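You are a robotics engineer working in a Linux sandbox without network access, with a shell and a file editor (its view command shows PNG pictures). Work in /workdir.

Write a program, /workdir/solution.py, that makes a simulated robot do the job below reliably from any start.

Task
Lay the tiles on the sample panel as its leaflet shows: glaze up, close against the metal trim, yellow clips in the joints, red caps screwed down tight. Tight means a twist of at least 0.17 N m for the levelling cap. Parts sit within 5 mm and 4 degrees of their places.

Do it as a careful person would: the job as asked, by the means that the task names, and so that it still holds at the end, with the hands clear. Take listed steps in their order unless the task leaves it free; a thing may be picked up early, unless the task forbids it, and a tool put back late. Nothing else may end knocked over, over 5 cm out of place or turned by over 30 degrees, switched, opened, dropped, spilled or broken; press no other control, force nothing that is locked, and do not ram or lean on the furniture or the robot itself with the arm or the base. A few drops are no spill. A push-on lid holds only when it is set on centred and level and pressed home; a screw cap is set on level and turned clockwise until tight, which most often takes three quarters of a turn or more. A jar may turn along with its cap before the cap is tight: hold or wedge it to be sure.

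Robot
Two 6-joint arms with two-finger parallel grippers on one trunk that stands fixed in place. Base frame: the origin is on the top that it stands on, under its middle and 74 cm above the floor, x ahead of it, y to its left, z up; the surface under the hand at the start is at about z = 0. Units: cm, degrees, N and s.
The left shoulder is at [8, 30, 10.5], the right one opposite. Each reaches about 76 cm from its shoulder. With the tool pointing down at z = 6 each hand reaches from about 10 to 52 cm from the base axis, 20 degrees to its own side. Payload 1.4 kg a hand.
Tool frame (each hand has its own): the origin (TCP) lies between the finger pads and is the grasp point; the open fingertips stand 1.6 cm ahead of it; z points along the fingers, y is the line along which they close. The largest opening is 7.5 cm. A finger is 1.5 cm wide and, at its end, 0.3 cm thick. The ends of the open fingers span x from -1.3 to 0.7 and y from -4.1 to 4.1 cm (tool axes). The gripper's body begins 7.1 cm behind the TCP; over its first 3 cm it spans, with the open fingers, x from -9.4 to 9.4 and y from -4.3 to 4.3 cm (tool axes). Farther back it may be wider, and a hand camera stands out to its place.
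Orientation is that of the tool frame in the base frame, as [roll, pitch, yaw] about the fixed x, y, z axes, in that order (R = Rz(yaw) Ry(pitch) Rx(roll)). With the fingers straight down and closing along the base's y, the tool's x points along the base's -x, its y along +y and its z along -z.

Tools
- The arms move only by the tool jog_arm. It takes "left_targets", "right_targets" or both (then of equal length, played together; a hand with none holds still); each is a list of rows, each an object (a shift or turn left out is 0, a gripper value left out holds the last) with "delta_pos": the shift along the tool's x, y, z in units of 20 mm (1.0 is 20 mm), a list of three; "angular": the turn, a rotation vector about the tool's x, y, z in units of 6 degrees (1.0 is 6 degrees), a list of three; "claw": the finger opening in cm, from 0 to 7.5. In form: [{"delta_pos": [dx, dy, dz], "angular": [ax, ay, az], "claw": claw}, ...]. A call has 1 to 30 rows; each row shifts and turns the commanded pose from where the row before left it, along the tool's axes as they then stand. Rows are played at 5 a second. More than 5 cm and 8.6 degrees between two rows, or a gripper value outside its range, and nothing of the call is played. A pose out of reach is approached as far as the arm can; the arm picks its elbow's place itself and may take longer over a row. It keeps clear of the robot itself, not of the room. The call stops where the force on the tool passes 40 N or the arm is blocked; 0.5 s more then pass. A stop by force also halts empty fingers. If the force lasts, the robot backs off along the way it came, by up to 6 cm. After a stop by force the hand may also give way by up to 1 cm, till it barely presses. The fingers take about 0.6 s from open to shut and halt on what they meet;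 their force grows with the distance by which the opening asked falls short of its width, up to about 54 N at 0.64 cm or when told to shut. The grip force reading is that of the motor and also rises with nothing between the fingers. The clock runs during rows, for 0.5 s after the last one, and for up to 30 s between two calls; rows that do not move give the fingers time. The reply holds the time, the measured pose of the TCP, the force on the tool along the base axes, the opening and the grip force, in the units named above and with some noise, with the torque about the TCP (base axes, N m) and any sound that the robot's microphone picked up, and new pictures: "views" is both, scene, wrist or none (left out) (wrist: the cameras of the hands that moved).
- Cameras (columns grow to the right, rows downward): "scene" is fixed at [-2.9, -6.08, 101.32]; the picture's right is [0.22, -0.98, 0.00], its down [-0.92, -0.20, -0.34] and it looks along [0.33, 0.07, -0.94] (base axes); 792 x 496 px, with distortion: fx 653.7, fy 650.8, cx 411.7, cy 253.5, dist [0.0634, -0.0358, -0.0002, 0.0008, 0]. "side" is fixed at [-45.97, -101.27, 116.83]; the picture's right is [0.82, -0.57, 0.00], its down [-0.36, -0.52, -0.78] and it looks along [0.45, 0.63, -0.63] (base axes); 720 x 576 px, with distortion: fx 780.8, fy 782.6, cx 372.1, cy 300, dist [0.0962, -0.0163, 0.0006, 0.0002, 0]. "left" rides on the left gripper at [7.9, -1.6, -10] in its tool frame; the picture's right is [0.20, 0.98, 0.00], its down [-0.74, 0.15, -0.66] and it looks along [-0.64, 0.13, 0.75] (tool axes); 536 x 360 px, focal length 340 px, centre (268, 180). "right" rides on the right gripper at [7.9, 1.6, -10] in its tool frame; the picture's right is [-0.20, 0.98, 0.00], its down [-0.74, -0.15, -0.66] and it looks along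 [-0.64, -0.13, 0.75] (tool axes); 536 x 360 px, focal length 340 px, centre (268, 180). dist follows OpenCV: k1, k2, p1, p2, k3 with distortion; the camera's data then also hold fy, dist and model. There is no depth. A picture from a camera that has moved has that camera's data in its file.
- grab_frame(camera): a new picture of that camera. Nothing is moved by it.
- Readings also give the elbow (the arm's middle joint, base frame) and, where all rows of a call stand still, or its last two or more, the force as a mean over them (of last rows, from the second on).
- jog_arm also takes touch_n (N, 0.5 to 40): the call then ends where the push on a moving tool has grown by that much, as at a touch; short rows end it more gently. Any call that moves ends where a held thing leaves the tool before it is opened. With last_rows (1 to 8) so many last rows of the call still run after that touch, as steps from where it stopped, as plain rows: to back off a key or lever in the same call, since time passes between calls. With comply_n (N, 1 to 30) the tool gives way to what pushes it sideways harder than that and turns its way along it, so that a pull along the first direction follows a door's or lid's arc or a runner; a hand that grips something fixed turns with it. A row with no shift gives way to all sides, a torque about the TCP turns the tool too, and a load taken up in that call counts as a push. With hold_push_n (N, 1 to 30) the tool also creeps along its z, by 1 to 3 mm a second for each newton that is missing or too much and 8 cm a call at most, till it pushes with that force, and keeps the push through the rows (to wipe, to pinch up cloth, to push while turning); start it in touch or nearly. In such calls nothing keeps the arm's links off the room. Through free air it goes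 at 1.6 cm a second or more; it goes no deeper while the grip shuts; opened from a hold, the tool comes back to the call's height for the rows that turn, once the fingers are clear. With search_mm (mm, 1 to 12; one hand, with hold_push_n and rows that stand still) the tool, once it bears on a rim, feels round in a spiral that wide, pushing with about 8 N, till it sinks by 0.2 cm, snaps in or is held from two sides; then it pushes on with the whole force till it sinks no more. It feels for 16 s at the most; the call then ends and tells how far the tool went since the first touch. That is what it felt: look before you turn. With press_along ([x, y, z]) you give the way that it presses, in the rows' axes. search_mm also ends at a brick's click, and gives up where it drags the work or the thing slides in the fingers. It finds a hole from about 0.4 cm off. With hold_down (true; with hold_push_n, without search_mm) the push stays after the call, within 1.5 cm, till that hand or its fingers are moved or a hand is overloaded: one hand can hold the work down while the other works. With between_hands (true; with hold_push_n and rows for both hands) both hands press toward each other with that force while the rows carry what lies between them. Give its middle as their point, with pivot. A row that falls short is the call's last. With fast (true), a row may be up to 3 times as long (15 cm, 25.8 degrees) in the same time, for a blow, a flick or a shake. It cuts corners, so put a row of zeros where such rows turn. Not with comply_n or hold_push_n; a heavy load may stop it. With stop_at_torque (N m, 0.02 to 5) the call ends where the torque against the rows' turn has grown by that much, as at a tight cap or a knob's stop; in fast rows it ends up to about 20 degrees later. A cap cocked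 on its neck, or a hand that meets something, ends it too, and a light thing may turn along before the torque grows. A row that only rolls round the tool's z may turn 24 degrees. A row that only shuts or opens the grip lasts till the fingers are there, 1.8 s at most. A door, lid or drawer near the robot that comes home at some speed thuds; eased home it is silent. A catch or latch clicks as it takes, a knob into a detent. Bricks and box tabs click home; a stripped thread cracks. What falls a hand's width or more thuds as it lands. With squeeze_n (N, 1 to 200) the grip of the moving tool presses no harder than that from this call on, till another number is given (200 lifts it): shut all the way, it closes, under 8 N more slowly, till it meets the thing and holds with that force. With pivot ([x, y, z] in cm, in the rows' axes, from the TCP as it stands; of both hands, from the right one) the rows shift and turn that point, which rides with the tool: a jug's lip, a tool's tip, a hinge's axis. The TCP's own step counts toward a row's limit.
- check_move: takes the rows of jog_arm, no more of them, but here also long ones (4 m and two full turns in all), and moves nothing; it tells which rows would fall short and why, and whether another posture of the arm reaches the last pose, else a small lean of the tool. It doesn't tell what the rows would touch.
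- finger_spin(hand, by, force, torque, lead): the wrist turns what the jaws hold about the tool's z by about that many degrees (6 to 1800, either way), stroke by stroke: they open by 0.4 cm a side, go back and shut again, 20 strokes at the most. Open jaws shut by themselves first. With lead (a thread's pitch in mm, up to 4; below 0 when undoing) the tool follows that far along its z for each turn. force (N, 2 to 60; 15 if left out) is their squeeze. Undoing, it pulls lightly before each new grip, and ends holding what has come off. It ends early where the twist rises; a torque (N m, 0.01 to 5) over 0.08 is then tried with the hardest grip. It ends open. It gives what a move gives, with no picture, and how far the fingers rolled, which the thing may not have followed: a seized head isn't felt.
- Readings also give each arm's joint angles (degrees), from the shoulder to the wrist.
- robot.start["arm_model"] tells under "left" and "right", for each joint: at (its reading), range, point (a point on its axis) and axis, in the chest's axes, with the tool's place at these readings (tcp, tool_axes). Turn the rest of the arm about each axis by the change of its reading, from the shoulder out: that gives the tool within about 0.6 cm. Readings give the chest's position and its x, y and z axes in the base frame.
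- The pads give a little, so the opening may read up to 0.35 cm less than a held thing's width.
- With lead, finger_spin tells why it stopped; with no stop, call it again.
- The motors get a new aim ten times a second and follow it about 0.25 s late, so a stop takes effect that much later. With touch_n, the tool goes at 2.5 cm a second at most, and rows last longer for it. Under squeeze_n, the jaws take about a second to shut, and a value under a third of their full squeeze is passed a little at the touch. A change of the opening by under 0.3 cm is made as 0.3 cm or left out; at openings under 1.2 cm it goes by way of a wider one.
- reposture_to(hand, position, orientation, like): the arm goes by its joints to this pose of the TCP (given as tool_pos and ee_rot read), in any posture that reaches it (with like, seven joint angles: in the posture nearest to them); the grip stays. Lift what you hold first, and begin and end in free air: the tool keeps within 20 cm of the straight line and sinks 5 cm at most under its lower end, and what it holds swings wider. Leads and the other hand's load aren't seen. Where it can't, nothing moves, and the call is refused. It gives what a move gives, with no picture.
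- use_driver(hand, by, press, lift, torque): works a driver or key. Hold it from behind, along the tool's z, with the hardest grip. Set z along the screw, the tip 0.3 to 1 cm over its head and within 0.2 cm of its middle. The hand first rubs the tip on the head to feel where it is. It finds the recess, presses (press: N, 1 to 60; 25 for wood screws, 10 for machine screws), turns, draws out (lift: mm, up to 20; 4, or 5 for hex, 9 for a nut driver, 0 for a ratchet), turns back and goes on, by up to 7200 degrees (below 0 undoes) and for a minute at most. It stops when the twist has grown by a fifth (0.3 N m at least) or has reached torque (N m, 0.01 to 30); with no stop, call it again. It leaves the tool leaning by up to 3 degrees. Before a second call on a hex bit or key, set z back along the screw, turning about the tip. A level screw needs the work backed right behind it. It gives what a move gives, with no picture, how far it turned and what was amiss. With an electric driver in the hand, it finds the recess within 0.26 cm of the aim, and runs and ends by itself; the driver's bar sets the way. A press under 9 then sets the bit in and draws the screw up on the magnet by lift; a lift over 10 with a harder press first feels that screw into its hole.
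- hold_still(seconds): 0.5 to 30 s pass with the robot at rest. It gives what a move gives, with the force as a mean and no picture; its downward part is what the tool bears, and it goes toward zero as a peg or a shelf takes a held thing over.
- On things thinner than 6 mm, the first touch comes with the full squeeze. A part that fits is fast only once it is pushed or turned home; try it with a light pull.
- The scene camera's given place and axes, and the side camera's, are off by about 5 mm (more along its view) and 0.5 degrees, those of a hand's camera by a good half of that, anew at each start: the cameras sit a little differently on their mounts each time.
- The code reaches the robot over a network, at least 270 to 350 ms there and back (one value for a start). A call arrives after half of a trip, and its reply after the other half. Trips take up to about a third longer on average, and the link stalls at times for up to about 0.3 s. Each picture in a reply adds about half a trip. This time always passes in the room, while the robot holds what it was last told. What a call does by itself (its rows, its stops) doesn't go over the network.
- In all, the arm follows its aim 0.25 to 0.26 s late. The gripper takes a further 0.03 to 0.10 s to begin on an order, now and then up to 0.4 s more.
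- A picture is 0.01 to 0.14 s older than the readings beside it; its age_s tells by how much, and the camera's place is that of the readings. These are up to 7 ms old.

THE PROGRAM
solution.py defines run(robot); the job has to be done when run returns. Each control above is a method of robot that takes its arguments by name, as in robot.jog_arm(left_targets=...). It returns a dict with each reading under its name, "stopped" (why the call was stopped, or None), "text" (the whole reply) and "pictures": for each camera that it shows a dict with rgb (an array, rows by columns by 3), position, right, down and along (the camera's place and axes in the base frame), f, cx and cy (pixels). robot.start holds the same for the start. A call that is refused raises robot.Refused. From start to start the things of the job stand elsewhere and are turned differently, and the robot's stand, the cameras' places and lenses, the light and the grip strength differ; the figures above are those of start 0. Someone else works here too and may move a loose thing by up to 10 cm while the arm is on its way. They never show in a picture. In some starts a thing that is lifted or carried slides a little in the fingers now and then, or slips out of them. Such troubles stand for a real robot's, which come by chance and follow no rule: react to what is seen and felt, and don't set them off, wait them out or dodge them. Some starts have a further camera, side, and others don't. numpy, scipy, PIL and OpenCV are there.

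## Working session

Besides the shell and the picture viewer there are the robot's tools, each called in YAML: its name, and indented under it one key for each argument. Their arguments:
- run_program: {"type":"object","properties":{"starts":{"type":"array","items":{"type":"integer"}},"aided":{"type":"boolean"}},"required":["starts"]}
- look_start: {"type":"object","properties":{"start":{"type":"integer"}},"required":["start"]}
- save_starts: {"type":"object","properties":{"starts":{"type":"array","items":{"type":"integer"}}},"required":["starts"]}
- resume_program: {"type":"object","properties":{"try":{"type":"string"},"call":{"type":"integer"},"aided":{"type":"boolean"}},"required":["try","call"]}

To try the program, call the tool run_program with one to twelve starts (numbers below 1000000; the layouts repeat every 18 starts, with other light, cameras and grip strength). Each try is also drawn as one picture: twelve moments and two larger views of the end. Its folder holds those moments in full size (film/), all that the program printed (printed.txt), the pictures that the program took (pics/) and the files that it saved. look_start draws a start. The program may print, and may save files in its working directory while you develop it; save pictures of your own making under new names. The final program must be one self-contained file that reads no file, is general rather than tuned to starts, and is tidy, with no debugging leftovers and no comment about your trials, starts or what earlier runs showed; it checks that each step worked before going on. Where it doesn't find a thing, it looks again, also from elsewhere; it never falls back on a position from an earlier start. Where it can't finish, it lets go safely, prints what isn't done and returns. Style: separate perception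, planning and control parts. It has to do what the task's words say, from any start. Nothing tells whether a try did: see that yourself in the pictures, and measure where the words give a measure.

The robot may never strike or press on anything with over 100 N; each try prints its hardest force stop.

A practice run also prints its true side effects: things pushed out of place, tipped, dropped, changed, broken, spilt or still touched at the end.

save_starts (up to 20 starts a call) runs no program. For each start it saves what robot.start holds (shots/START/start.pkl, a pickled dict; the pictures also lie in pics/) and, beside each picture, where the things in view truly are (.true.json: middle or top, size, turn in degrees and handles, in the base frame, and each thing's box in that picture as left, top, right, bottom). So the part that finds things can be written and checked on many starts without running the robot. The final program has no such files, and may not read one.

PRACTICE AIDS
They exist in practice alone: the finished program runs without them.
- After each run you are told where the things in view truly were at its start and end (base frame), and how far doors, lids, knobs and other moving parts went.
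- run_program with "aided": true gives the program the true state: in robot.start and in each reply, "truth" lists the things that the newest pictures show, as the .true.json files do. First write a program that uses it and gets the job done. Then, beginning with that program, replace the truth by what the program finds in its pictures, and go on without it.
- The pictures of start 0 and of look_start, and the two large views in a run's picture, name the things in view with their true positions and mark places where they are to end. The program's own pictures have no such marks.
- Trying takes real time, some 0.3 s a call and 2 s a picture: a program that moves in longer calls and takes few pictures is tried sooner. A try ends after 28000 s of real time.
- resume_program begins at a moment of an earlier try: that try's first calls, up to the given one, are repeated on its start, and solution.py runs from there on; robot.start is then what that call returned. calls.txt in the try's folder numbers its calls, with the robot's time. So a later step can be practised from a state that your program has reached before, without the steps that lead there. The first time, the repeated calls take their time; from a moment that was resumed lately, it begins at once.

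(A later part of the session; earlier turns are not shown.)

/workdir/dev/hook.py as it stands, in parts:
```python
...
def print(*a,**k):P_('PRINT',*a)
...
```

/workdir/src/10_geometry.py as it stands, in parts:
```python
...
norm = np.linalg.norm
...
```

View /workdir/runs/021_start0/film.png

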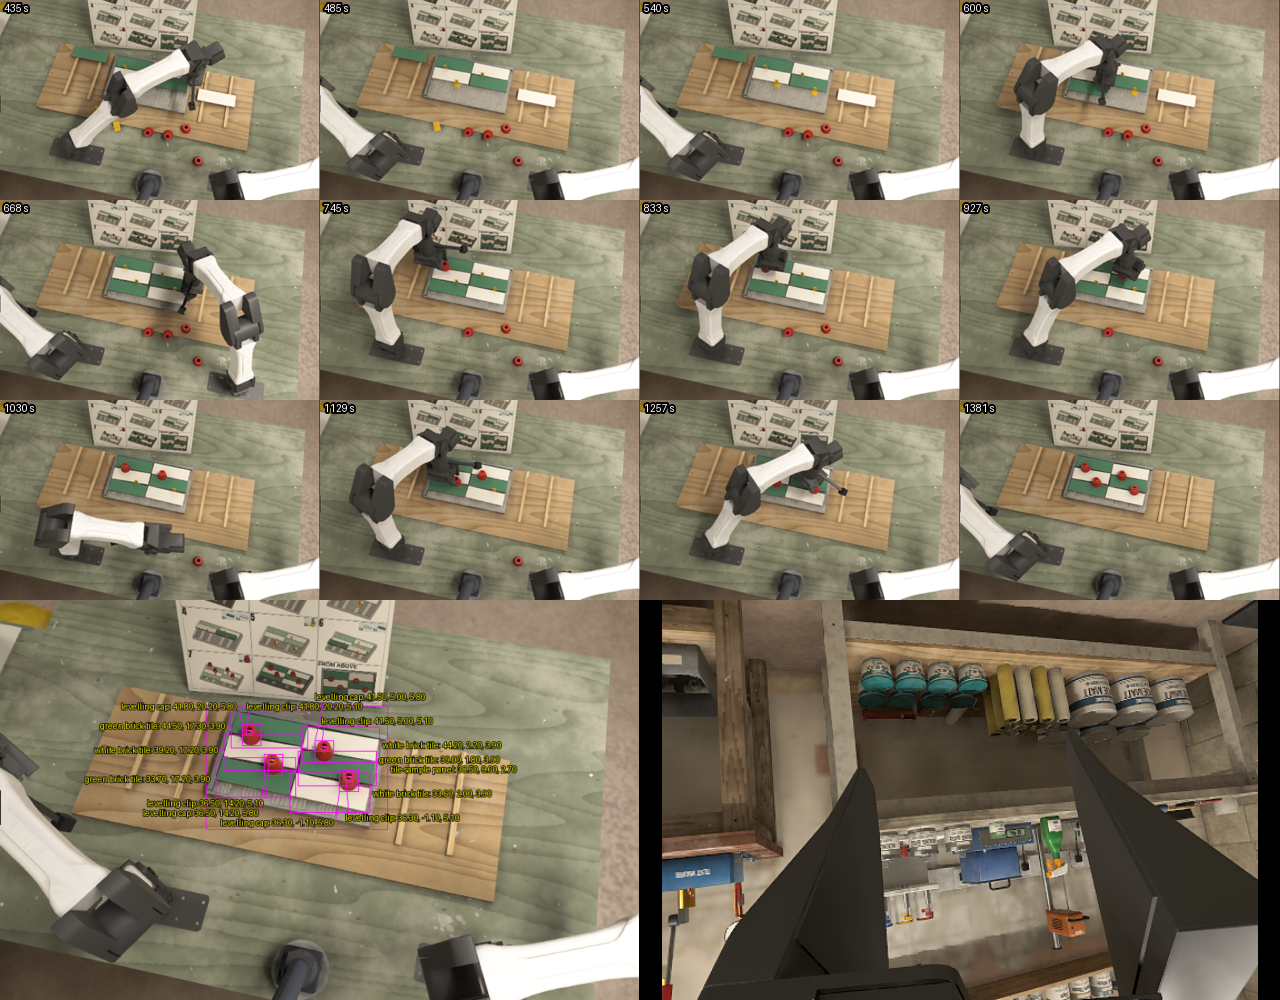

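```bash
cd /workdir && cat > dev/hist.py <<'E'
# hist.py run : true places of laid parts (panel frame) whenever they change
import pickle,sys,numpy as np
tr=pickle.load(open('/workdir/runs/%s/trace.pkl'%sys.argv[1],'rb'))
a=int(sys.argv[2]) if len(sys.argv)>2 else 0;b=int(sys.argv[3]) if len(sys.argv)>3 else 99999
NOM={}
for r in range(3):
    for c in range(2):NOM['T%d%s'%(r+1,'LR'[c])]=(-2.6-5.3*r,-7.6-15.3*c,3.9)
for r in range(2):
    for c in range(2):
        y=(-4.6,-10.6,-19.9,-25.9)[2*c+r];NOM['c%d%s'%(r+1,'LR'[c])]=(-5.25-5.3*r,y,5.1)
last={};pan=None
for n,ctl,k,r,cm in tr:
    th=r.get('truth')
    if not th:continue
    if isinstance(th,dict):th=th.get('things',[])
    pn=[t for t in th if 'panel' in t['name']];o=[]
    if pn:
        p=(*pn[0]['centre'][:2],pn[0]['yaw'])
        if p!=pan:o.append('PANEL %.1f %.1f %d'%p)
        pan=p
    if pan is None:continue
    w=np.radians(pan[2]+90);R=np.array([[np.cos(w),-np.sin(w)],[np.sin(w),np.cos(w)]])
    for t in th:
        kind='T' if 'brick' in t['name'] else 'c' if 'clip' in t['name'] else None
        if not kind:continue
        l=np.r_[(np.array(t['centre'][:2])-pan[:2])@R-(8.6,15.3),t['centre'][2]]
        for nm,q in NOM.items():
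            if nm[0]==kind and np.linalg.norm(l-q)<(2 if kind=='T' else 1.5):
                v='%.1f %.1f %d'%(*(l-q)[:2]+0.001,(t['yaw']-pan[2]+90)%180-90)+(' tilt%d'%t['tilt'] if t['tilt'] else '')
                if last.get(nm)!=v:o.append(nm+'('+v.replace('-0.0','0').replace('0.0','0')+')')
                last[nm]=v
    if o and a<=n<=b:print(n,' '.join(o))
print('END',' '.join(k+'('+v.replace('-0.0','0').replace('0.0','0')+')' for k,v in sorted(last.items())))
E
python dev/hist.py 021_start0; cat dev/tr.py; python dev/tr.py runs/021_start0 376 424 | cut -c1-200
```

```text
222 PANEL 38.5 9.5 -90 T1R(0 0.1 0) T2R(0.1 -0.2 0) T1L(0 0 0) T2L(0.1 0 1) c1R(0.1 0 0) c1L(0.1 0 0)
240 c2L(0.2 -0.1 0)
241 T2L(0.2 0 1) c2L(0.3 -0.1 0)
267 c2R(0.1 -0.1 0)
268 T2R(0.1 -0.2 1) c2R(0.2 -0.1 0)
269 T2R(0.2 -0.2 1) c2R(0.3 -0.1 1)
270 c2R(0.2 -0.1 0)
284 T3L(-1.1 -0.9 1 tilt1)
285 T3L(-1.1 -1.0 1 tilt1)
287 T3L(-1.1 -1.0 1)
292 T3L(-0.3 -0.9 0)
293 T3L(-0.1 -0.8 0)
294 T3L(0 -0.8 0)
295 c2R(0.3 -0.1 0)
301 T3L(0 0 0)
302 T1L(0.1 0 0)
319 T3R(-1.2 -0.8 0 tilt1)
321 T3R(-1.0 -0.6 -1 tilt1)
322 T3R(-0.9 -0.6 -1 tilt1)
323 T3R(-0.9 -0.5 -1 tilt1)
324 T3R(-0.9 -0.6 -1)
329 T3R(-0.4 -0.6 1)
330 T3R(-0.2 -0.6 2)
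335 T3R(0 -0.6 1)
336 T3R(0.1 -0.6 0)
343 T3R(0.1 -0.4 0)
344 T3R(0.1 -0.3 0)
349 T3R(0.1 0.1 -1)
376 T1L(0.1 0 0 tilt3) T2L(0.1 0 1 tilt1) c1L(0.1 0 0 tilt3)
377 c2L(0.2 -0.1 1) c1L(0 0 0 tilt3)
378 T1L(0 0 0) T2L(0.1 0 1) c1L(0.1 0 0)
384 T1L(0.1 0 0)
385 c1L(0.1 0 -3)
389 c1L(0.1 0 -2)
390 c1L(0.1 0 -3)
394 c1L(0.1 0 -2)
395 c1L(0.1 0 -3 tilt1)
396 c1L(0.1 0 -2)
398 T2L(0 0 2) c2L(0.1 0 1) c1L(0 0 -2)
399 c1L(0.1 0 -3)
402 c1L(0.1 0 -2)
403 c1L(0.1 0 -3)
406 c1L(0.1 0 -2)
407 T1L(0 0 0) c1L(0 0 -3)
408 c1L(0.1 0 -2)
411 T2L(0 0 1) c1L(0.1 0 -1)
412 T2L(0 -0.1 2) c2L(0.1 0 0) c1L(0 0 -2)
413 T1L(0.1 0 0 tilt1) T2L(0 0 1 tilt1) c1L(0.1 0 -3 tilt1)
414 T1L(0 0 -1 tilt1) T2L(-0.1 0 1 tilt1) c1L(0.1 0 -4 tilt1)
415 T2L(-0.1 0 0 tilt1) c2L(0 0 0) c1L(0 0 -4 tilt1)
416 T1L(-0.1 0 -1) T2L(-0.1 0 0) c1L(0 0 -4)
417 PANEL 38.5 9.6 -90 T3L(0 -0.1 0) T1R(0 0 0) T3R(0.1 0 -1) T2R(0.2 -0.3 1) T1L(-0.1 -0.1 -1) c1R(0.1 -0.1 0) c2L(0 -0.1 0) c1L(0 -0.1 -4) c2R(0.3 -0.2 0)
420 T1L(-0.1 -0.2 -1)
421 T1L(0 -0.1 0) T2L(-0.1 -0.1 1) c1L(0 -0.1 -3)
422 T2L(0 -0.1 1)
438 c1R(0.1 -0.1 0 tilt1)
439 T2R(0.1 -0.3 1) c1R(0.1 -0.2 0 tilt1) c2R(0.2 -0.2 0)
441 c1R(0.1 -0.2 0)
447 T1R(0.1 0 0) c1R(0.2 -0.2 0 tilt1)
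448 T2R(0.1 -0.2 1) c1R(0.1 -0.1 -3 tilt1)
449 c1R(0.1 -0.1 -2)
453 c1R(0.1 -0.1 -3 tilt1)
454 c1R(0.1 -0.1 -2)
457 c1R(0.2 -0.1 -1 tilt1)
458 c1R(0.1 -0.1 -3 tilt1)
459 c1R(0.1 -0.1 -3)
462 c1R(0.2 -0.1 -2 tilt1)
463 c1R(0.1 -0.1 -3 tilt1)
464 c1R(0.1 -0.1 -2)
468 c1R(0.2 -0.1 -2 tilt1)
469 c1R(0.1 -0.1 -3)
470 c1R(0.1 -0.1 -2)
474 c1R(0.2 -0.1 -2 tilt1)
475 T2L(0 -0.1 2) c1R(0.1 -0.1 -3)
480 c1R(0.1 -0.1 -2)
481 c1R(0.1 -0.1 -3) c2R(0.1 -0.1 0)
482 T1R(-0.1 0 -1 tilt1) T2R(0 -0.1 0 tilt1) T2L(0 -0.1 1) c1R(0 -0.1 -4 tilt1) c2R(0.1 -0.1 0 tilt1)
483 T1R(-0.1 -0.1 -2 tilt1) T3R(0 0 -1) T2R(-0.1 -0.1 0 tilt1) c2R(0 -0.1 -1)
484 T3L(0 0 0) T1R(-0.2 -0.1 -2 tilt1) T3R(0 0 -2) c1R(-0.1 -0.1 -4 tilt1) c2R(-0.1 -0.1 -1)
485 T2R(-0.1 -0.1 -1 tilt1)
486 T1R(-0.3 -0.1 -3 tilt1) T3R(-0.1 0 -2) T2R(-0.2 -0.1 -1 tilt1) c2R(-0.1 0 -1)
487 c1R(-0.1 -0.1 -5 tilt1) c2R(-0.2 0 -2 tilt1)
488 T3R(-0.1 0.1 -3) T2R(-0.2 0 -2 tilt1) c2R(-0.3 0 -2)
489 T1R(-0.2 0 -1 tilt1) T3R(-0.2 0.1 -2) T2R(-0.1 -0.1 1 tilt1) c1R(-0.1 0 -2 tilt1) c2R(-0.2 -0.1 -2)
490 T1R(-0.2 0 -1) T2R(-0.1 -0.1 1) c1R(-0.1 -0.1 -2)
533 c2L(0 0 0)
534 T1L(0.1 -0.1 0 tilt1) T2L(0 -0.1 2 tilt1) c2L(0.1 0 2 tilt2) c1L(0.1 -0.1 -3 tilt1)
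536 T1L(0 -0.1 0) T2L(0 -0.1 2) c2L(0.2 -0.1 1) c1L(0 -0.1 -3)
542 c2L(0.1 -0.1 1)
543 c2L(0.1 -0.1 -3 tilt1)
544 c2L(0.1 -0.1 -3)
547 T1L(0.1 -0.1 0) c2L(0.1 -0.1 -1) c1L(0.1 -0.1 -3)
548 c2L(0.1 -0.1 -3)
551 c2L(0.2 0 0 tilt1)
552 c2L(0.1 -0.1 -3)
555 c2L(0.1 -0.1 -1)
556 c2L(0.1 -0.1 -3)
559 c2L(0.2 0 1 tilt1)
560 T3L(-0.1 -0.1 -1) c2L(0.1 -0.1 -3 tilt1)
561 c2L(0.1 -0.1 -2)
563 c2L(0.2 -0.1 -1 tilt1)
564 c2L(0.1 -0.1 -3)
565 c2L(0.1 -0.1 -2)
567 c2L(0.2 0 1)
568 T3L(-0.2 -0.1 -1) c2L(0.1 -0.1 -3) c1L(0.1 -0.1 -2)
569 T3L(-0.1 -0.1 -1) T2L(0 -0.1 1) c1L(0.1 -0.1 -3)
573 c2L(0.1 -0.1 -4)
575 T3L(-0.2 -0.1 -1) T1L(0 -0.1 0) T2L(0 -0.1 2) c2L(0 -0.1 -3) c1L(0 -0.1 -2)
576 T1L(0 0 0)
591 T1L(0 -0.1 0)
592 T1R(-0.1 0 0) T2R(0 -0.2 1) c1R(0 -0.1 -2) c2R(0.1 -0.1 1)
593 c2R(0.1 -0.1 1 tilt1)
595 c2R(0.1 -0.1 0)
600 c2R(0.1 0 0)
601 T1L(0 0 0) c2R(0.1 -0.1 -3)
606 c2R(0 -0.1 -2)
607 c2R(0.1 -0.1 -3 tilt1)
608 c2R(0.1 -0.1 -3)
610 c2R(0.1 -0.1 -2)
611 T3R(-0.1 0.1 -2) c2R(0.1 -0.1 -3 tilt1)
612 c2R(0.1 -0.1 -2)
615 c2R(0.1 -0.1 -3)
616 T2R(0 -0.2 2) c2R(0.1 -0.1 -2)
619 c2R(0.2 -0.1 -3 tilt1)
620 c2R(0.1 -0.1 -3)
623 T1R(0 0 0) T2R(0.1 -0.2 2) c2R(0.2 -0.1 -3)
627 c2R(0 0 -1)
628 T1R(0 0.1 1) T3R(-0.1 0 -1) c1R(0 0 -1) c2R(0 -0.1 -2)
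629 T1R(-0.2 0 0) T3R(-0.2 0.1 -2) T2R(-0.1 -0.2 1) c1R(-0.1 -0.1 -2) c2R(-0.2 -0.1 -3)
631 c2R(-0.2 -0.1 -4)
633 T1R(-0.2 -0.1 -1)
636 T1R(-0.3 0.2 1) T3R(-0.3 0 -1) T2R(-0.2 -0.2 3) c1R(-0.3 0 0) c2R(-0.2 -0.1 -2)
END T1L(0 0 0) T1R(-0.3 0.2 1) T2L(0 -0.1 2) T2R(-0.2 -0.2 3) T3L(-0.2 -0.1 -1) T3R(-0.3 0 -1) c1L(0 -0.1 -2) c1R(-0.3 0 0) c2L(0 -0.1 -3) c2R(-0.2 -0.1 -2)
# tr.py run first last : motion trace; command change vs reading change
import pickle,sys,numpy as np
exec(open('/workdir/dev/lib.py').read())
T=pickle.load(open(sys.argv[1]+'/trace.pkl','rb'));a,b=int(sys.argv[2]),int(sys.argv[3])
def rd(r,h):
    e=np.array(r[h+'_ee_rot'])*DEG;return make_pose(r[h+'_tool_pos'],rotation(e[2]*EZ)@rotation(e[1]*EY)@rotation(e[0]*EX))
cmd={}
for e in T:
    n,c,k,r=e[:4]
    h=[x for x in('left','right') if x+'_targets' in k or k.get('hand')==x]
    if not h:
        if a<=n<=b:print(n,c,k)
        continue
    h=h[0];rows=k.get(h+'_targets',[])
    if h+'_tool_pos' not in r:continue
    if h not in cmd:cmd[h]=rd(r,h)
    else:
        for w in rows:cmd[h]=cmd[h]@make_pose(np.array(w.get('delta_pos',[0,0,0]))*2.,rotation(np.array(w.get('angular',[0,0,0]))*6*DEG))
    if len(e)>4 and e[4] is not None and rows:
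        cmd[h]=e[4][h]
        for w in rows:cmd[h]=cmd[h]@make_pose(np.array(w.get('delta_pos',[0,0,0]))*2.,rotation(np.array(w.get('angular',[0,0,0]))*6*DEG))
    if a<=n<=b:
        s=step_between(rd(r,h),cmd[h])
        print(n,c[:6],h[0],len(rows),{x:y for x,y in k.items() if 'targets' not in x} or '',rows and rows[0].get('claw',''),'t',r['time'],r[h+'_tool_pos'],r[h+'_ee_rot'],'lag',s[:3],(s[3:]/DEG).round(1),'F',r[h+'_ft_force'],'T',r[h+'_torque'],'w',r[h+'_grip_width'],r[h+'_grasp_force'],r['stopped'] or '')
        if len(sys.argv)>4:print('   ',[l for l in r['text'].split('\n') if not l.startswith(('left_','right_','time','chest','left joints','right joints'))])
376 jog_ar l 5   t 737.1 [41.59, 20.15, 8.43] [-178.3, 5.6, 162.1] lag [ 0.37 -0.15 -0.24] [ 0.2 -0.   0.1] F [-0.4, 0.1, 3.5] T [0.11, 0.11, -0.01] w 2.53 53.8 
377 jog_ar l 1   t 738.1 [41.54, 20.21, 8.46] [-178.3, 5.9, 162.2] lag [ 0.05 -0.06 -0.03] [ 0.1  0.3 -0.1] F [2.2, -0.6, 1.8] T [0.06, 0.06, 0.01] w 2.53 53.5 
378 jog_ar l 1  4.3 t 739.4 [41.33, 20.23, 8.29] [-178.3, 5.6, 162.1] lag [ 0.26 -0.08  0.14] [0. 0. 0.] F [0.7, 0.0, 0.4] T [-0.01, -0.01, 0.04] w 4.32 0.1 
379 jog_ar l 23   t 745.3 [41.82, 20.29, 8.99] [-178.3, -1.8, -88.4] lag [ 0.25 -0.08 -0.08] [0.3 0.2 0.1] F [-0.9, 0.1, -0.1] T [0.02, 0.02, -0.07] w 4.32 0.1 
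380 grab_frame {'camera': 'left'}
381 jog_ar l 2  4.3 t 747.1 [41.97, 20.21, 8.71] [-178.1, -1.8, -88.5] lag [ 0.27 -0.15 -0.3 ] [0.5 0.3 0.1] F [1.0, -0.4, 0.0] T [0.0, 0.03, -0.01] w 4.32 0.0 
382 jog_ar l 1   t 748.1 [42.03, 20.1, 8.13] [-178.6, -1.5, -88.6] lag [ 0.34 -0.14  0.05] [ 0.5 -0.1  0.2] F [-1.8, 0.6, -0.7] T [0.0, 0.01, -0.02] w 4.32 0.0 
383 jog_ar l 1   t 749.2 [42.14, 20.08, 8.39] [-178.2, -1.5, -88.2] lag [ 0.3  -0.11  0.05] [ 0.5  0.1 -0.1] F [1.9, -0.3, -0.2] T [-0.02, 0.01, -0.07] w 4.32 0.0 
384 jog_ar l 1  0.0 t 750.4 [42.08, 20.12, 8.38] [-178.5, -1.3, -88.2] lag [ 0.36 -0.15  0.06] [ 0.3 -0.2 -0.1] F [-1.7, 0.4, 0.4] T [-0.01, 0.0, -0.02] w 2.58 54.1 
385 jog_ar l 26 {'stop_at_torque': 0.14}  t 756.4 [41.77, 19.94, 8.03] [178.7, 2.0, 92.4] lag [ 0.3  -0.01 -0.01] [ 0.6 -0.2 -0.7] F [0.3, -0.3, 1.1] T [-0.01, 0.06, 0.05] w 2.58 53.9 
386 jog_ar l 1  4.3 t 757.7 [41.72, 20.01, 7.84] [178.7, 2.0, 92.3] lag [ 0.35 -0.08  0.18] [ 0.6 -0.2 -0.6] F [1.0, -0.2, 0.4] T [0.0, 0.03, 0.0] w 4.28 0.1 
387 jog_ar l 26  4.3 t 763.8 [42.05, 19.91, 8.11] [-178.6, -1.0, -88.7] lag [0.39 0.06 0.18] [ 0.  -0.3  0.4] F [2.6, 0.1, 0.2] T [-0.02, 0.03, -0.02] w 4.28 0.0 
388 jog_ar l 1   t 764.9 [42.12, 20.13, 8.17] [-178.4, -1.3, -88.2] lag [0.38 0.02 0.29] [-0.1 -0.4  0.1] F [0.1, 0.5, -0.4] T [0.0, 0.04, 0.0] w 4.28 0.2 
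389 jog_ar l 1  0.0 t 766.6 [42.16, 20.22, 8.25] [-178.2, -1.5, -88.2] lag [ 0.34 -0.07  0.21] [ 0.1 -0.2  0.1] F [0.3, 0.5, -0.5] T [0.01, 0.0, 0.02] w 2.58 54.5 
390 jog_ar l 26 {'stop_at_torque': 0.14}  t 772.7 [41.78, 20.09, 7.85] [179.0, 2.4, 92.6] lag [0.35 0.02 0.19] [ 0.6 -0.8 -0.7] F [-0.3, 0.0, -0.2] T [0.02, 0.03, -0.02] w 2.58 54.2 
391 jog_ar l 1  4.3 t 774.0 [41.84, 20.11, 7.84] [178.4, 2.3, 92.4] lag [0.29 0.   0.2 ] [ 0.5 -0.2 -0.5] F [2.3, -0.7, 0.7] T [-0.04, 0.0, -0.02] w 4.28 0.0 
392 jog_ar l 26  4.3 t 780.0 [42.29, 20.18, 8.17] [-178.1, -1.5, -88.1] lag [ 0.21 -0.03  0.14] [ 0.1 -0.1  0. ] F [0.3, -0.3, 0.7] T [-0.01, 0.01, -0.02] w 4.28 0.1 
393 jog_ar l 1   t 781.1 [42.19, 20.18, 8.11] [-178.3, -1.6, -88.2] lag [ 0.15 -0.1   0.19] [ 0.2 -0.1 -0.2] F [1.6, -0.3, 0.5] T [-0.03, 0.0, 0.03] w 4.28 0.0 
394 jog_ar l 1  0.0 t 782.8 [42.08, 20.1, 8.1] [-178.2, -1.5, -88.3] lag [ 0.26 -0.02  0.2 ] [ 0.1 -0.  -0.1] F [0.2, -0.7, -0.1] T [-0.02, 0.0, 0.0] w 2.6 54.3 
395 jog_ar l 26 {'stop_at_torque': 0.14}  t 788.9 [41.68, 19.96, 7.77] [178.4, 2.4, 92.1] lag [0.29 0.08 0.11] [ 0.6 -0.  -0.5] F [0.9, -0.4, 1.1] T [-0.03, 0.0, 0.0] w 2.6 53.9 
396 jog_ar l 1  4.3 t 790.1 [41.61, 20.01, 7.77] [178.5, 2.2, 91.9] lag [0.36 0.03 0.11] [ 0.4 -0.1 -0.3] F [2.2, 0.0, 0.4] T [0.04, 0.01, -0.01] w 4.3 0.1 
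397 jog_ar l 26  4.3 t 796.2 [42.04, 20.08, 7.91] [-178.2, -1.3, -88.8] lag [ 0.3  -0.    0.24] [-0.1 -0.   0.4] F [0.2, -0.2, -0.5] T [-0.03, -0.02, 0.02] w 4.3 0.1 
398 jog_ar l 1  0.0 t 797.4 [42.02, 20.1, 7.92] [-178.3, -1.7, -88.5] lag [ 0.32 -0.02  0.23] [ 0.3 -0.1  0.1] F [0.2, -0.4, 1.1] T [-0.02, 0.01, -0.01] w 2.58 54.0 
399 jog_ar l 26 {'stop_at_torque': 0.14}  t 803.5 [41.75, 20.14, 7.63] [178.7, 2.2, 92.2] lag [ 0.26 -0.09  0.15] [ 0.3 -0.3 -0.4] F [1.9, -1.7, 0.0] T [-0.02, 0.03, 0.02] w 2.58 54.0 
400 jog_ar l 1  4.3 t 804.7 [41.67, 20.12, 7.56] [178.7, 2.2, 92.1] lag [ 0.34 -0.07  0.22] [ 0.3 -0.3 -0.3] F [0.4, -0.9, 0.5] T [-0.01, 0.0, 0.01] w 4.28 0.0 
401 jog_ar l 26  4.3 t 810.8 [42.11, 20.09, 7.85] [-178.4, -1.5, -88.5] lag [0.27 0.   0.2 ] [ 0.1 -0.2  0.3] F [0.4, -0.4, -0.1] T [-0.04, -0.03, -0.01] w 4.28 0.1 
402 jog_ar l 1  0.0 t 812.1 [42.06, 20.09, 7.84] [-178.4, -1.6, -88.3] lag [0.32 0.   0.21] [ 0.2 -0.2  0.1] F [-1.8, 0.7, 0.0] T [0.02, -0.02, 0.01] w 2.58 53.7 
403 jog_ar l 26 {'stop_at_torque': 0.14}  t 818.1 [41.72, 20.04, 7.54] [178.4, 2.1, 92.2] lag [0.29 0.02 0.1 ] [ 0.2 -0.  -0.4] F [2.0, -0.2, 1.5] T [0.03, 0.07, 0.02] w 2.58 54.4 
404 jog_ar l 1  4.3 t 819.3 [41.7, 20.09, 7.55] [178.6, 2.1, 92.1] lag [ 0.31 -0.03  0.09] [ 0.2 -0.2 -0.3] F [-0.5, -0.3, -0.2] T [0.03, 0.02, 0.02] w 4.28 0.0 
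405 jog_ar l 26  4.3 t 825.4 [42.09, 20.0, 7.65] [-178.4, -1.5, -88.2] lag [0.29 0.1  0.25] [ 0.1 -0.3 -0. ] F [0.4, 0.2, 0.4] T [0.0, -0.01, -0.03] w 4.28 0.1 
406 jog_ar l 1  0.0 t 827.1 [42.08, 20.09, 7.74] [-178.3, -1.6, -88.2] lag [0.3  0.01 0.16] [ 0.2 -0.2 -0. ] F [0.1, 0.1, -0.6] T [0.0, -0.01, -0.01] w 2.58 54.2 
407 jog_ar l 26 {'stop_at_torque': 0.14}  t 833.2 [41.67, 20.13, 7.41] [178.4, 2.1, 92.2] lag [ 0.36 -0.    0.14] [ 0.2 -0.1 -0.6] F [1.3, -1.8, 0.7] T [0.15, 0.11, 0.06] w 2.58 54.2 
408 jog_ar l 1  4.3 t 834.4 [41.65, 20.11, 7.41] [178.5, 2.0, 92.2] lag [0.38 0.02 0.14] [ 0.1 -0.2 -0.6] F [-0.3, 0.0, 0.5] T [0.0, -0.01, -0.01] w 4.28 0.1 
409 jog_ar l 26  4.3 t 840.5 [41.98, 19.95, 7.57] [-178.5, -1.4, -88.9] lag [0.41 0.21 0.25] [ 0.  -0.4  0.5] F [-1.5, 0.8, -0.6] T [0.0, -0.01, -0.05] w 4.28 0.0 
410 jog_ar l 1   t 841.5 [42.16, 20.12, 7.68] [-178.0, -1.5, -88.4] lag [0.36 0.18 0.15] [ 0.  -0.1  0.4] F [2.0, 0.9, 0.6] T [0.0, 0.05, -0.07] w 4.28 0.0 
411 jog_ar l 1  0.0 t 842.8 [42.14, 20.15, 7.65] [-178.1, -1.6, -88.2] lag [0.38 0.15 0.18] [ 0.1 -0.2  0.2] F [-1.2, 1.1, 0.0] T [-0.03, -0.05, 0.01] w 2.55 54.2 
412 jog_ar l 26 {'stop_at_torque': 0.14}  t 844.7 [41.94, 20.01, 7.6] [-177.5, -1.1, -110.2] lag [ 0.21  0.26 -0.04] [   5.4   -5.2 -157.6] F [1.8, -0.3, 0.9] T [0.09, 0.09, -0.09] w 2.55 54.5 stopped
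413 jog_ar l 5   t 846.5 [42.08, 20.07, 7.63] [-178.3, -1.1, -111.4] lag [0.39 0.19 0.13] [ 0.3 -1.1 -1.3] F [-0.9, -0.3, 0.0] T [-0.05, -0.03, 0.06] w 2.55 53.7 
414 jog_ar l 4   t 848.2 [42.06, 20.1, 7.63] [-178.3, -1.2, -114.0] lag [0.41 0.15 0.12] [ 0.5 -1.2 -1.7] F [-0.9, -0.9, 0.1] T [0.09, -0.04, 0.16] w 2.55 54.0 
415 jog_ar l 4   t 849.8 [42.02, 20.07, 7.62] [-178.1, -1.2, -116.4] lag [0.44 0.17 0.13] [ 0.6 -1.1 -2.3] F [-0.6, -0.2, -0.6] T [0.05, 0.04, 0.18] w 2.53 53.9 
416 jog_ar l 4   t 851.5 [41.99, 20.06, 7.6] [-178.0, -1.1, -119.6] lag [0.46 0.18 0.14] [ 0.6 -1.1 -2.1] F [-1.0, -1.2, 0.5] T [0.03, 0.02, 0.22] w 2.53 53.9 
417 jog_ar l 4   t 853.1 [42.0, 20.06, 7.59] [-178.1, -1.1, -122.1] lag [0.44 0.17 0.14] [ 0.6 -1.3 -2.6] F [-0.9, -0.6, 0.5] T [0.02, 0.02, 0.23] w 2.53 54.1 
418 jog_ar l 4   t 854.8 [42.01, 20.04, 7.58] [-178.3, -1.1, -125.0] lag [0.43 0.19 0.14] [ 0.6 -1.5 -2.7] F [-1.3, -1.2, 0.3] T [0.06, -0.03, 0.28] w 2.53 54.3 
419 jog_ar l 4   t 856.5 [42.01, 20.04, 7.57] [-178.3, -1.1, -127.8] lag [0.42 0.18 0.14] [ 0.6 -1.6 -2.9] F [-1.7, -0.6, -0.3] T [-0.01, 0.01, 0.35] w 2.53 54.3 
420 jog_ar l 4   t 858.1 [42.0, 20.02, 7.57] [-178.1, -0.8, -130.2] lag [0.42 0.2  0.13] [ 0.5 -1.4 -3.5] F [-1.6, 0.1, -0.2] T [0.05, 0.05, 0.39] w 2.51 54.0 
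421 jog_ar l 2   t 859.4 [42.05, 20.18, 7.58] [-178.1, -0.9, -128.2] lag [0.39 0.05 0.14] [ 0.5 -1.3  1. ] F [0.3, -0.1, -0.3] T [-0.22, -0.09, -0.13] w 2.51 54.3 
422 jog_ar l 1  4.3 t 860.6 [42.34, 20.15, 7.57] [-177.6, -0.3, -127.3] lag [0.1  0.08 0.15] [ 0.3 -0.5  0.1] F [-0.8, -0.5, -0.3] T [-0.03, -0.01, -0.01] w 4.3 0.1 
423 grab_frame {'camera': 'left'}
424 jog_ar l 6   t 863.3 [42.64, 20.17, 9.62] [-177.3, -0.2, -126.9] lag [0.1  0.18 0.19] [ 0.1 -0.1  0.1] F [0.2, 0.3, 0.2] T [-0.02, 0.0, 0.0] w 4.3 0.0 
```

```bash
cd /workdir && python - <<'E'
import pickle
T=pickle.load(open('runs/021_start0/trace.pkl','rb'))
for n,c,k,r,cm in T:
    if n in(480,490):
        print([t for t in r['truth'] if 'cap' in t['name']][:2]); print(r['text'][:1500])
E
python dev/tr.py runs/021_start0 478 491 | cut -c1-200;python dev/tr.py runs/021_start0 626 638 | cut -c1-200; sed -n 1,5p runs/021_start0/calls.txt; tail -3 runs/021_start0/calls.txt
```

```text
[{'name': 'levelling cap', 'centre': [18.3, 5.3, 2.1], 'size': [3.7, 3.7, 3.0], 'yaw': -112.0, 'tilt': 20, 'foot_top_z': [-0.2, 4.3]}, {'name': 'levelling cap', 'centre': [41.8, 20.2, 5.8], 'size': [3.7, 3.7, 3.0], 'yaw': -101.0, 'tilt': 0, 'foot_top_z': [4.3, 7.3]}]
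time: 1005.1
left_tool_pos: [41.8, 4.14, 7.47]
left_ee_rot: [-178.2, 8.4, -108.1]
left_ft_force: [0.4, -0.6, 0.3]
left_mean force: [1.44, -0.91, 0.47]
left_torque: [0.05, 0.08, 0.0]
left_grip_width: 2.55
left_grasp_force: 54.1
left_joint angles: [33.6, 37.1, 0.0, 65.8, 77.6, 98.6, 105.4]
left_elbow: [20.93, 20.1, 31.61]
right_tool_pos: [17.05, -51.31, 22.35]
right_ee_rot: [-179.8, 37.9, 117.9]
right_ft_force: [-0.2, -0.4, -0.8]
right_mean force: [0.08, 0.17, -0.06]
right_torque: [-0.01, -0.01, 0.01]
right_grip_width: 7.5
right_grasp_force: 0.2
right_joint angles: [-62.7, -27.9, 0.0, 107.9, 62.2, 89.8, -0.5]
right_elbow: [1.2, -20.81, 33.77]
left joints allow a turn about the tool's z of: [60.0, -10.0]
chest position: [-0.01, -0.01, 10.51]
chest axes: [[1.0, 0.0, 0.0], [0.0, 1.0, 0.0], [0.0, 0.0, 1.0]]
[{'name': 'levelling cap', 'centre': [18.3, 5.3, 2.1], 'size': [3.7, 3.7, 3.0], 'yaw': -112.0, 'tilt': 20, 'foot_top_z': [-0.2, 4.3]}, {'name': 'levelling cap', 'centre': [41.8, 20.2, 5.8], 'size': [3.7, 3.7, 3.0], 'yaw': -101.0, 'tilt': 0, 'foot_top_z': [4.3, 7.3]}]
time: 1021.4
left_tool_pos: [41.28, 4.29, 7.55]
left_ee_rot: [-176.4, 9.7, -142.0]
left_ft_force: [0.7, -0.7, 0.4]
left_mean force: [0.04, -0.53, 0.0]
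left_torque: [0.01, 0.0, -0.01]
left_grip_width: 4.26
left_grasp_force: 0.2
left_joint angles: [33.7, 34.7, 0.0, 69.6, 69.2, 98.1, 71.0]
left_elbow: [20.08, 20.52, 32.22]
right_tool_pos: [17.05, -51.31, 22.35]
right_ee_rot: [-179.8, 37.9, 117.9]
right_ft_force: [-0.1, -0.8, 0.9]
right_mean force: [0.08, 0.43, -0.14]
right_torque: [0.03, -0.04, -0.02]
right_grip_width: 7.5
right_grasp_force: 0.0
right_joint angles: [-62.7, -27.9, 0.0, 107.9, 62.2, 89.8, -0.5]
right_elbow: [1.19, -20.79, 33.81]
left joints allow a turn about the tool's z of: [200.0, -40.0]
chest position: [-0.01, -0.01, 10.51]
chest axes: [[1.0, 0.0, 0.0], [0.0, 1.0, 0.0], [0.0, 0.0, 1.0]]
478 jog_ar l 1   t 1002.8 [41.77, 4.17, 7.46] [-178.5, 8.6, -108.5] lag [-0.73  0.3  -0.01] [-0.2 -0.1  0. ] F [1.9, -1.2, 0.7] T [0.03, 0.0, -0.01] w 4.35 0.1 
479 jog_ar l 1   t 1003.9 [41.82, 4.13, 7.46] [-178.4, 8.6, -108.1] lag [-0.71  0.32  0.16] [-0.4 -0.3 -0.2] F [0.2, -0.3, -0.5] T [0.0, 0.01, 0.0] w 4.35 0.1 
480 jog_ar l 1  0.0 t 1005.1 [41.8, 4.14, 7.47] [-178.2, 8.4, -108.1] lag [-0.69  0.31  0.15] [-0.1 -0.2 -0.2] F [0.4, -0.6, 0.3] T [0.05, 0.08, 0.0] w 2.55 54.1 
481 jog_ar l 26 {'stop_at_torque': 0.14}  t 1007.1 [41.65, 4.2, 7.44] [-177.7, 9.0, -127.6] lag [-0.58  0.88  0.13] [   2.7   -6.3 -160.6] F [0.4, -0.8, 0.9] T [0.07, -0.01, -0.03] w 2.55 53.4 stopped
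482 jog_ar l 5   t 1008.9 [41.46, 4.23, 7.61] [-176.4, 9.0, -128.9] lag [-0.47  0.24  0.02] [ 0.7  0.6 -1.5] F [1.4, -1.1, 1.5] T [0.24, 0.18, 0.08] w 2.55 53.9 
483 jog_ar l 4   t 1010.5 [41.42, 4.21, 7.6] [-176.4, 9.1, -131.5] lag [-0.44  0.26  0.03] [ 0.7  0.5 -1.9] F [0.5, -1.9, 1.1] T [0.19, 0.14, 0.15] w 2.55 54.0 
484 jog_ar l 4   t 1012.2 [41.36, 4.24, 7.57] [-176.4, 9.3, -134.1] lag [-0.4   0.24  0.06] [ 0.7  0.5 -2.3] F [1.0, -0.7, 0.7] T [0.11, 0.06, 0.23] w 2.55 54.5 
485 jog_ar l 4   t 1013.8 [41.34, 4.18, 7.58] [-176.3, 9.5, -137.0] lag [-0.39  0.31  0.05] [ 0.7  0.6 -2.4] F [1.6, -2.6, 0.7] T [0.17, 0.13, 0.24] w 2.55 53.7 
486 jog_ar l 4   t 1015.4 [41.31, 4.19, 7.56] [-176.4, 9.6, -139.7] lag [-0.38  0.31  0.07] [ 0.6  0.4 -2.7] F [1.3, -1.9, -0.4] T [0.07, 0.07, 0.27] w 2.55 54.0 
487 jog_ar l 4   t 1017.1 [41.23, 4.2, 7.59] [-176.1, 9.8, -142.1] lag [-0.31  0.31  0.04] [ 0.8  0.6 -3.3] F [-0.5, -2.5, 0.0] T [0.07, 0.07, 0.33] w 2.55 54.1 
488 jog_ar l 4   t 1018.7 [41.23, 4.23, 7.57] [-176.3, 9.8, -144.7] lag [-0.32  0.29  0.06] [ 0.8  0.3 -3.7] F [0.9, -1.6, -0.2] T [0.05, 0.0, 0.38] w 2.55 54.6 
489 jog_ar l 3   t 1020.2 [41.32, 4.31, 7.56] [-176.3, 9.8, -142.1] lag [-0.38  0.18  0.07] [0.6 0.7 0.4] F [1.3, -1.8, 0.4] T [0.15, 0.1, -0.02] w 2.55 54.1 
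490 jog_ar l 1  4.3 t 1021.4 [41.28, 4.29, 7.55] [-176.4, 9.7, -142.0] lag [-0.34  0.2   0.08] [0.6 0.5 0.3] F [0.7, -0.7, 0.4] T [0.01, 0.0, -0.01] w 4.26 0.2 
491 grab_frame {'camera': 'left'}
626 jog_ar l 1   t 1351.2 [36.27, -1.75, 7.82] [-178.3, 8.3, -118.1] lag [-0.52 -0.13 -0.3 ] [ 0.3  0.1 -0.4] F [1.7, -3.1, 0.5] T [0.01, -0.01, -0.01] w 4.32 0.0 
627 jog_ar l 1  0.0 t 1352.4 [36.25, -1.74, 7.79] [-178.4, 8.2, -118.0] lag [-0.5  -0.14 -0.27] [ 0.4 -0.  -0.5] F [-0.4, 0.1, 1.2] T [-0.01, 0.0, 0.0] w 2.53 54.1 
628 jog_ar l 26 {'stop_at_torque': 0.14}  t 1354.2 [36.23, -1.77, 7.8] [-177.8, 8.8, -134.9] lag [-0.43  0.48 -0.34] [   0.9   -6.2 -163.5] F [0.1, -0.9, -1.4] T [0.03, 0.14, -0.04] w 2.53 54.4 stoppe
629 jog_ar l 5   t 1356.0 [35.89, -1.91, 7.79] [-177.6, 8.9, -136.6] lag [-0.24  0.06 -0.27] [ 0.4  0.2 -1.6] F [0.9, -1.9, 1.9] T [0.34, 0.33, 0.08] w 2.53 54.2 
630 jog_ar l 4   t 1357.7 [35.85, -1.91, 7.79] [-177.6, 9.0, -139.1] lag [-0.21  0.06 -0.27] [ 0.4  0.1 -2.1] F [1.2, -0.5, 2.0] T [0.2, 0.19, 0.14] w 2.53 54.3 
631 jog_ar l 4   t 1359.3 [35.84, -1.9, 7.79] [-177.6, 9.1, -142.1] lag [-0.22  0.06 -0.27] [ 0.3  0.1 -2.2] F [1.5, -0.8, 1.5] T [0.03, 0.0, 0.15] w 2.53 54.2 
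632 jog_ar l 4   t 1361.0 [35.81, -1.9, 7.78] [-177.5, 9.2, -144.6] lag [-0.2   0.07 -0.26] [ 0.4  0.1 -2.6] F [-0.4, -0.4, 1.9] T [-0.08, -0.17, 0.22] w 2.53 54.4 
633 jog_ar l 4   t 1362.6 [35.8, -1.9, 7.78] [-177.5, 9.3, -147.1] lag [-0.2   0.08 -0.26] [ 0.3  0.1 -3.2] F [-0.7, -1.6, 1.8] T [-0.09, -0.22, 0.3] w 2.53 53.7 
634 jog_ar l 4   t 1364.2 [35.8, -1.89, 7.78] [-177.4, 9.4, -149.8] lag [-0.21  0.08 -0.26] [ 0.4  0.1 -3.4] F [0.4, -0.7, 0.9] T [-0.04, -0.22, 0.36] w 2.53 54.2 
635 jog_ar l 4   t 1365.8 [35.79, -1.89, 7.78] [-177.4, 9.5, -152.4] lag [-0.21  0.09 -0.26] [ 0.4  0.  -3.9] F [-0.4, -0.6, 0.8] T [-0.06, -0.22, 0.46] w 2.53 54.2 
636 jog_ar l 3   t 1367.3 [35.81, -1.89, 7.76] [-177.4, 9.4, -150.2] lag [-0.21  0.07 -0.24] [0.4 0.2 0.8] F [-0.6, 0.0, 0.7] T [0.08, 0.06, -0.11] w 2.53 53.8 
637 jog_ar l 1  4.3 t 1368.5 [35.79, -1.84, 7.74] [-177.6, 9.3, -149.8] lag [-0.19  0.02 -0.22] [0.2 0.  0.4] F [0.1, 0.2, -0.8] T [-0.01, 0.0, -0.01] w 4.35 0.1 
638 grab_frame {'camera': 'left'}
1 4.9 s jog_arm
2 8.6 s jog_arm
3 8.9 s grab_frame
4 18.2 s jog_arm
5 18.7 s grab_frame
641 1373.4 s jog_arm
642 1375.3 s jog_arm
643 1381.2 s jog_arm
```

```bash
cd /workdir && python dev/tr.py runs/021_start0 424 480 | awk '$2=="jog_ar"' | sed -e 's/F \[.*//' | cut -c1-150 | awk 'NR<=22 || NR%4==0'
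```

```text
424 jog_ar l 6   t 863.3 [42.64, 20.17, 9.62] [-177.3, -0.2, -126.9] lag [0.1  0.18 0.19] [ 0.1 -0.1  0.1] 
425 jog_ar l 20   t 869.4 [22.11, -8.11, 7.83] [-178.5, 14.5, 111.2] lag [-0.23  0.09 -0.12] [ 0.2  0.1 -0.5] 
427 jog_ar l 5   t 872.0 [22.25, -8.95, 6.05] [-178.7, 14.8, 108.4] lag [-0.32  0.18 -0.34] [ 0.4  0.2 -0.6] 
428 jog_ar l 4   t 873.6 [21.98, -9.04, 4.6] [-178.8, 14.3, 107.8] lag [-0.19  0.17 -0.34] [ 0.3  0.3 -0.5] 
429 jog_ar l 1   t 874.6 [22.07, -8.99, 4.51] [-178.8, 14.3, 107.9] lag [-0.18  0.11 -0.26] [ 0.1  0.4 -0.4] 
430 jog_ar l 1  0.0 t 876.4 [22.08, -9.08, 4.47] [-178.5, 14.3, 107.8] lag [-0.19  0.2  -0.22] [ 0.2  0.1 -0.3] 
431 jog_ar l 5   t 878.2 [22.06, -8.96, 5.54] [-178.5, 13.8, 107.8] lag [-0.17  0.08  0.21] [-0.2 -0.  -0.3] 
433 jog_ar l 15   t 882.8 [41.59, 4.36, 11.47] [-178.7, 14.8, 142.0] lag [-0.01  0.07  0.02] [-0.1 -0.1 -0.2] 
435 jog_ar l 3   t 884.9 [41.68, 4.46, 10.73] [-178.6, 13.7, 141.9] lag [-0.11  0.04  0.  ] [-0.1  0.2 -0.3] 
436 jog_ar l 1   t 886.0 [41.64, 4.44, 10.72] [-178.4, 13.6, 141.9] lag [-0.14  0.03 -0.  ] [-0.1  0.3 -0.3] 
437 jog_ar l 6   t 888.0 [41.59, 4.44, 9.53] [-178.4, 13.2, 141.9] lag [-0.09  0.03  0.04] [-0.3 -0.  -0.3] 
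438 jog_ar l 5   t 889.8 [41.6, 4.43, 8.7] [-178.4, 13.1, 141.9] lag [-0.1   0.04  0.13] [-0.4 -0.1 -0.3] 
439 jog_ar l 5   t 891.6 [41.61, 4.44, 8.37] [-178.4, 13.2, 141.9] lag [-0.11  0.03 -0.28] [-0.3 -0.  -0.3] 
440 jog_ar l 1   t 892.7 [41.6, 4.46, 8.38] [-178.5, 13.1, 142.1] lag [ 0.01 -0.02 -0.01] [-0.1 -0.  -0.2] 
441 jog_ar l 1  4.3 t 893.9 [41.6, 4.44, 8.41] [-178.5, 13.2, 142.0] lag [ 0.01  0.   -0.04] [-0.1  0.1 -0.1] 
442 jog_ar l 24   t 900.1 [41.77, 4.02, 9.08] [-178.2, 8.1, -108.0] lag [ 0.01  0.1  -0.06] [ 0.2 -0.2 -0.1] 
444 jog_ar l 2  4.3 t 902.0 [41.82, 4.05, 8.35] [-178.2, 8.4, -108.1] lag [0.04 0.15 0.18] [ 0.1 -0.3 -0.2] 
445 jog_ar l 1   t 903.0 [41.89, 4.18, 8.36] [-178.2, 8.5, -108.0] lag [-0.    0.11  0.35] [ 0.1 -0.5 -0.5] 
446 jog_ar l 1   t 904.1 [41.96, 4.11, 8.65] [-177.9, 8.5, -108.3] lag [-0.1   0.16  0.22] [ 0.1 -0.4 -0.4] 
447 jog_ar l 1  0.0 t 905.3 [41.94, 4.14, 8.67] [-177.8, 8.6, -108.3] lag [-0.08  0.13  0.2 ] [ 0.1 -0.3 -0.4] 
448 jog_ar l 26 {'stop_at_torque': 0.14}  t 911.3 [41.72, 4.71, 8.49] [178.6, 12.0, 71.3] lag [0.1  0.19 0.17] [ 0.2 -0.6 -0.7] 
449 jog_ar l 1  4.3 t 912.5 [41.79, 4.84, 8.45] [178.6, 11.7, 71.4] lag [0.03 0.06 0.21] [-0.1 -0.5 -0.8] 
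451 jog_ar l 1   t 919.6 [41.95, 4.2, 8.53] [-177.7, 8.7, -108.0] lag [-0.28  0.1  -0.2 ] [ 0.   0.4 -0.1] 
455 jog_ar l 26  4.3 t 934.7 [41.98, 4.19, 8.23] [-177.9, 8.6, -108.0] lag [-0.31  0.11 -0.05] [ 0.1  0.2 -0.1] 
459 jog_ar l 1  4.3 t 944.0 [41.8, 4.8, 7.97] [178.9, 11.9, 71.5] lag [-0.28  0.09  0.03] [ 0.  -0.2 -0.5] 
463 jog_ar l 26 {'stop_at_torque': 0.14}  t 958.9 [41.71, 4.76, 7.78] [179.2, 11.9, 71.6] lag [-0.32  0.22  0.23] [ 0.  -0.5 -0.5] 
467 jog_ar l 1   t 968.6 [41.86, 4.09, 7.91] [-178.1, 8.5, -108.2] lag [-0.4   0.35  0.18] [-0.2 -0.2  0. ] 
471 jog_ar l 26  4.3 t 983.6 [42.13, 4.05, 8.05] [-177.4, 8.3, -108.2] lag [-0.67  0.39 -0.11] [0.2 0.4 0.1] 
475 jog_ar l 26 {'stop_at_torque': 0.14}  t 994.5 [41.71, 4.72, 7.71] [179.1, 12.3, 71.7] lag [-0.57  0.31 -0.13] [ 0.4 -0.5 -0.8] 
479 jog_ar l 1   t 1003.9 [41.82, 4.13, 7.46] [-178.4, 8.6, -108.1] lag [-0.71  0.32  0.16] [-0.4 -0.3 -0.2] 
```

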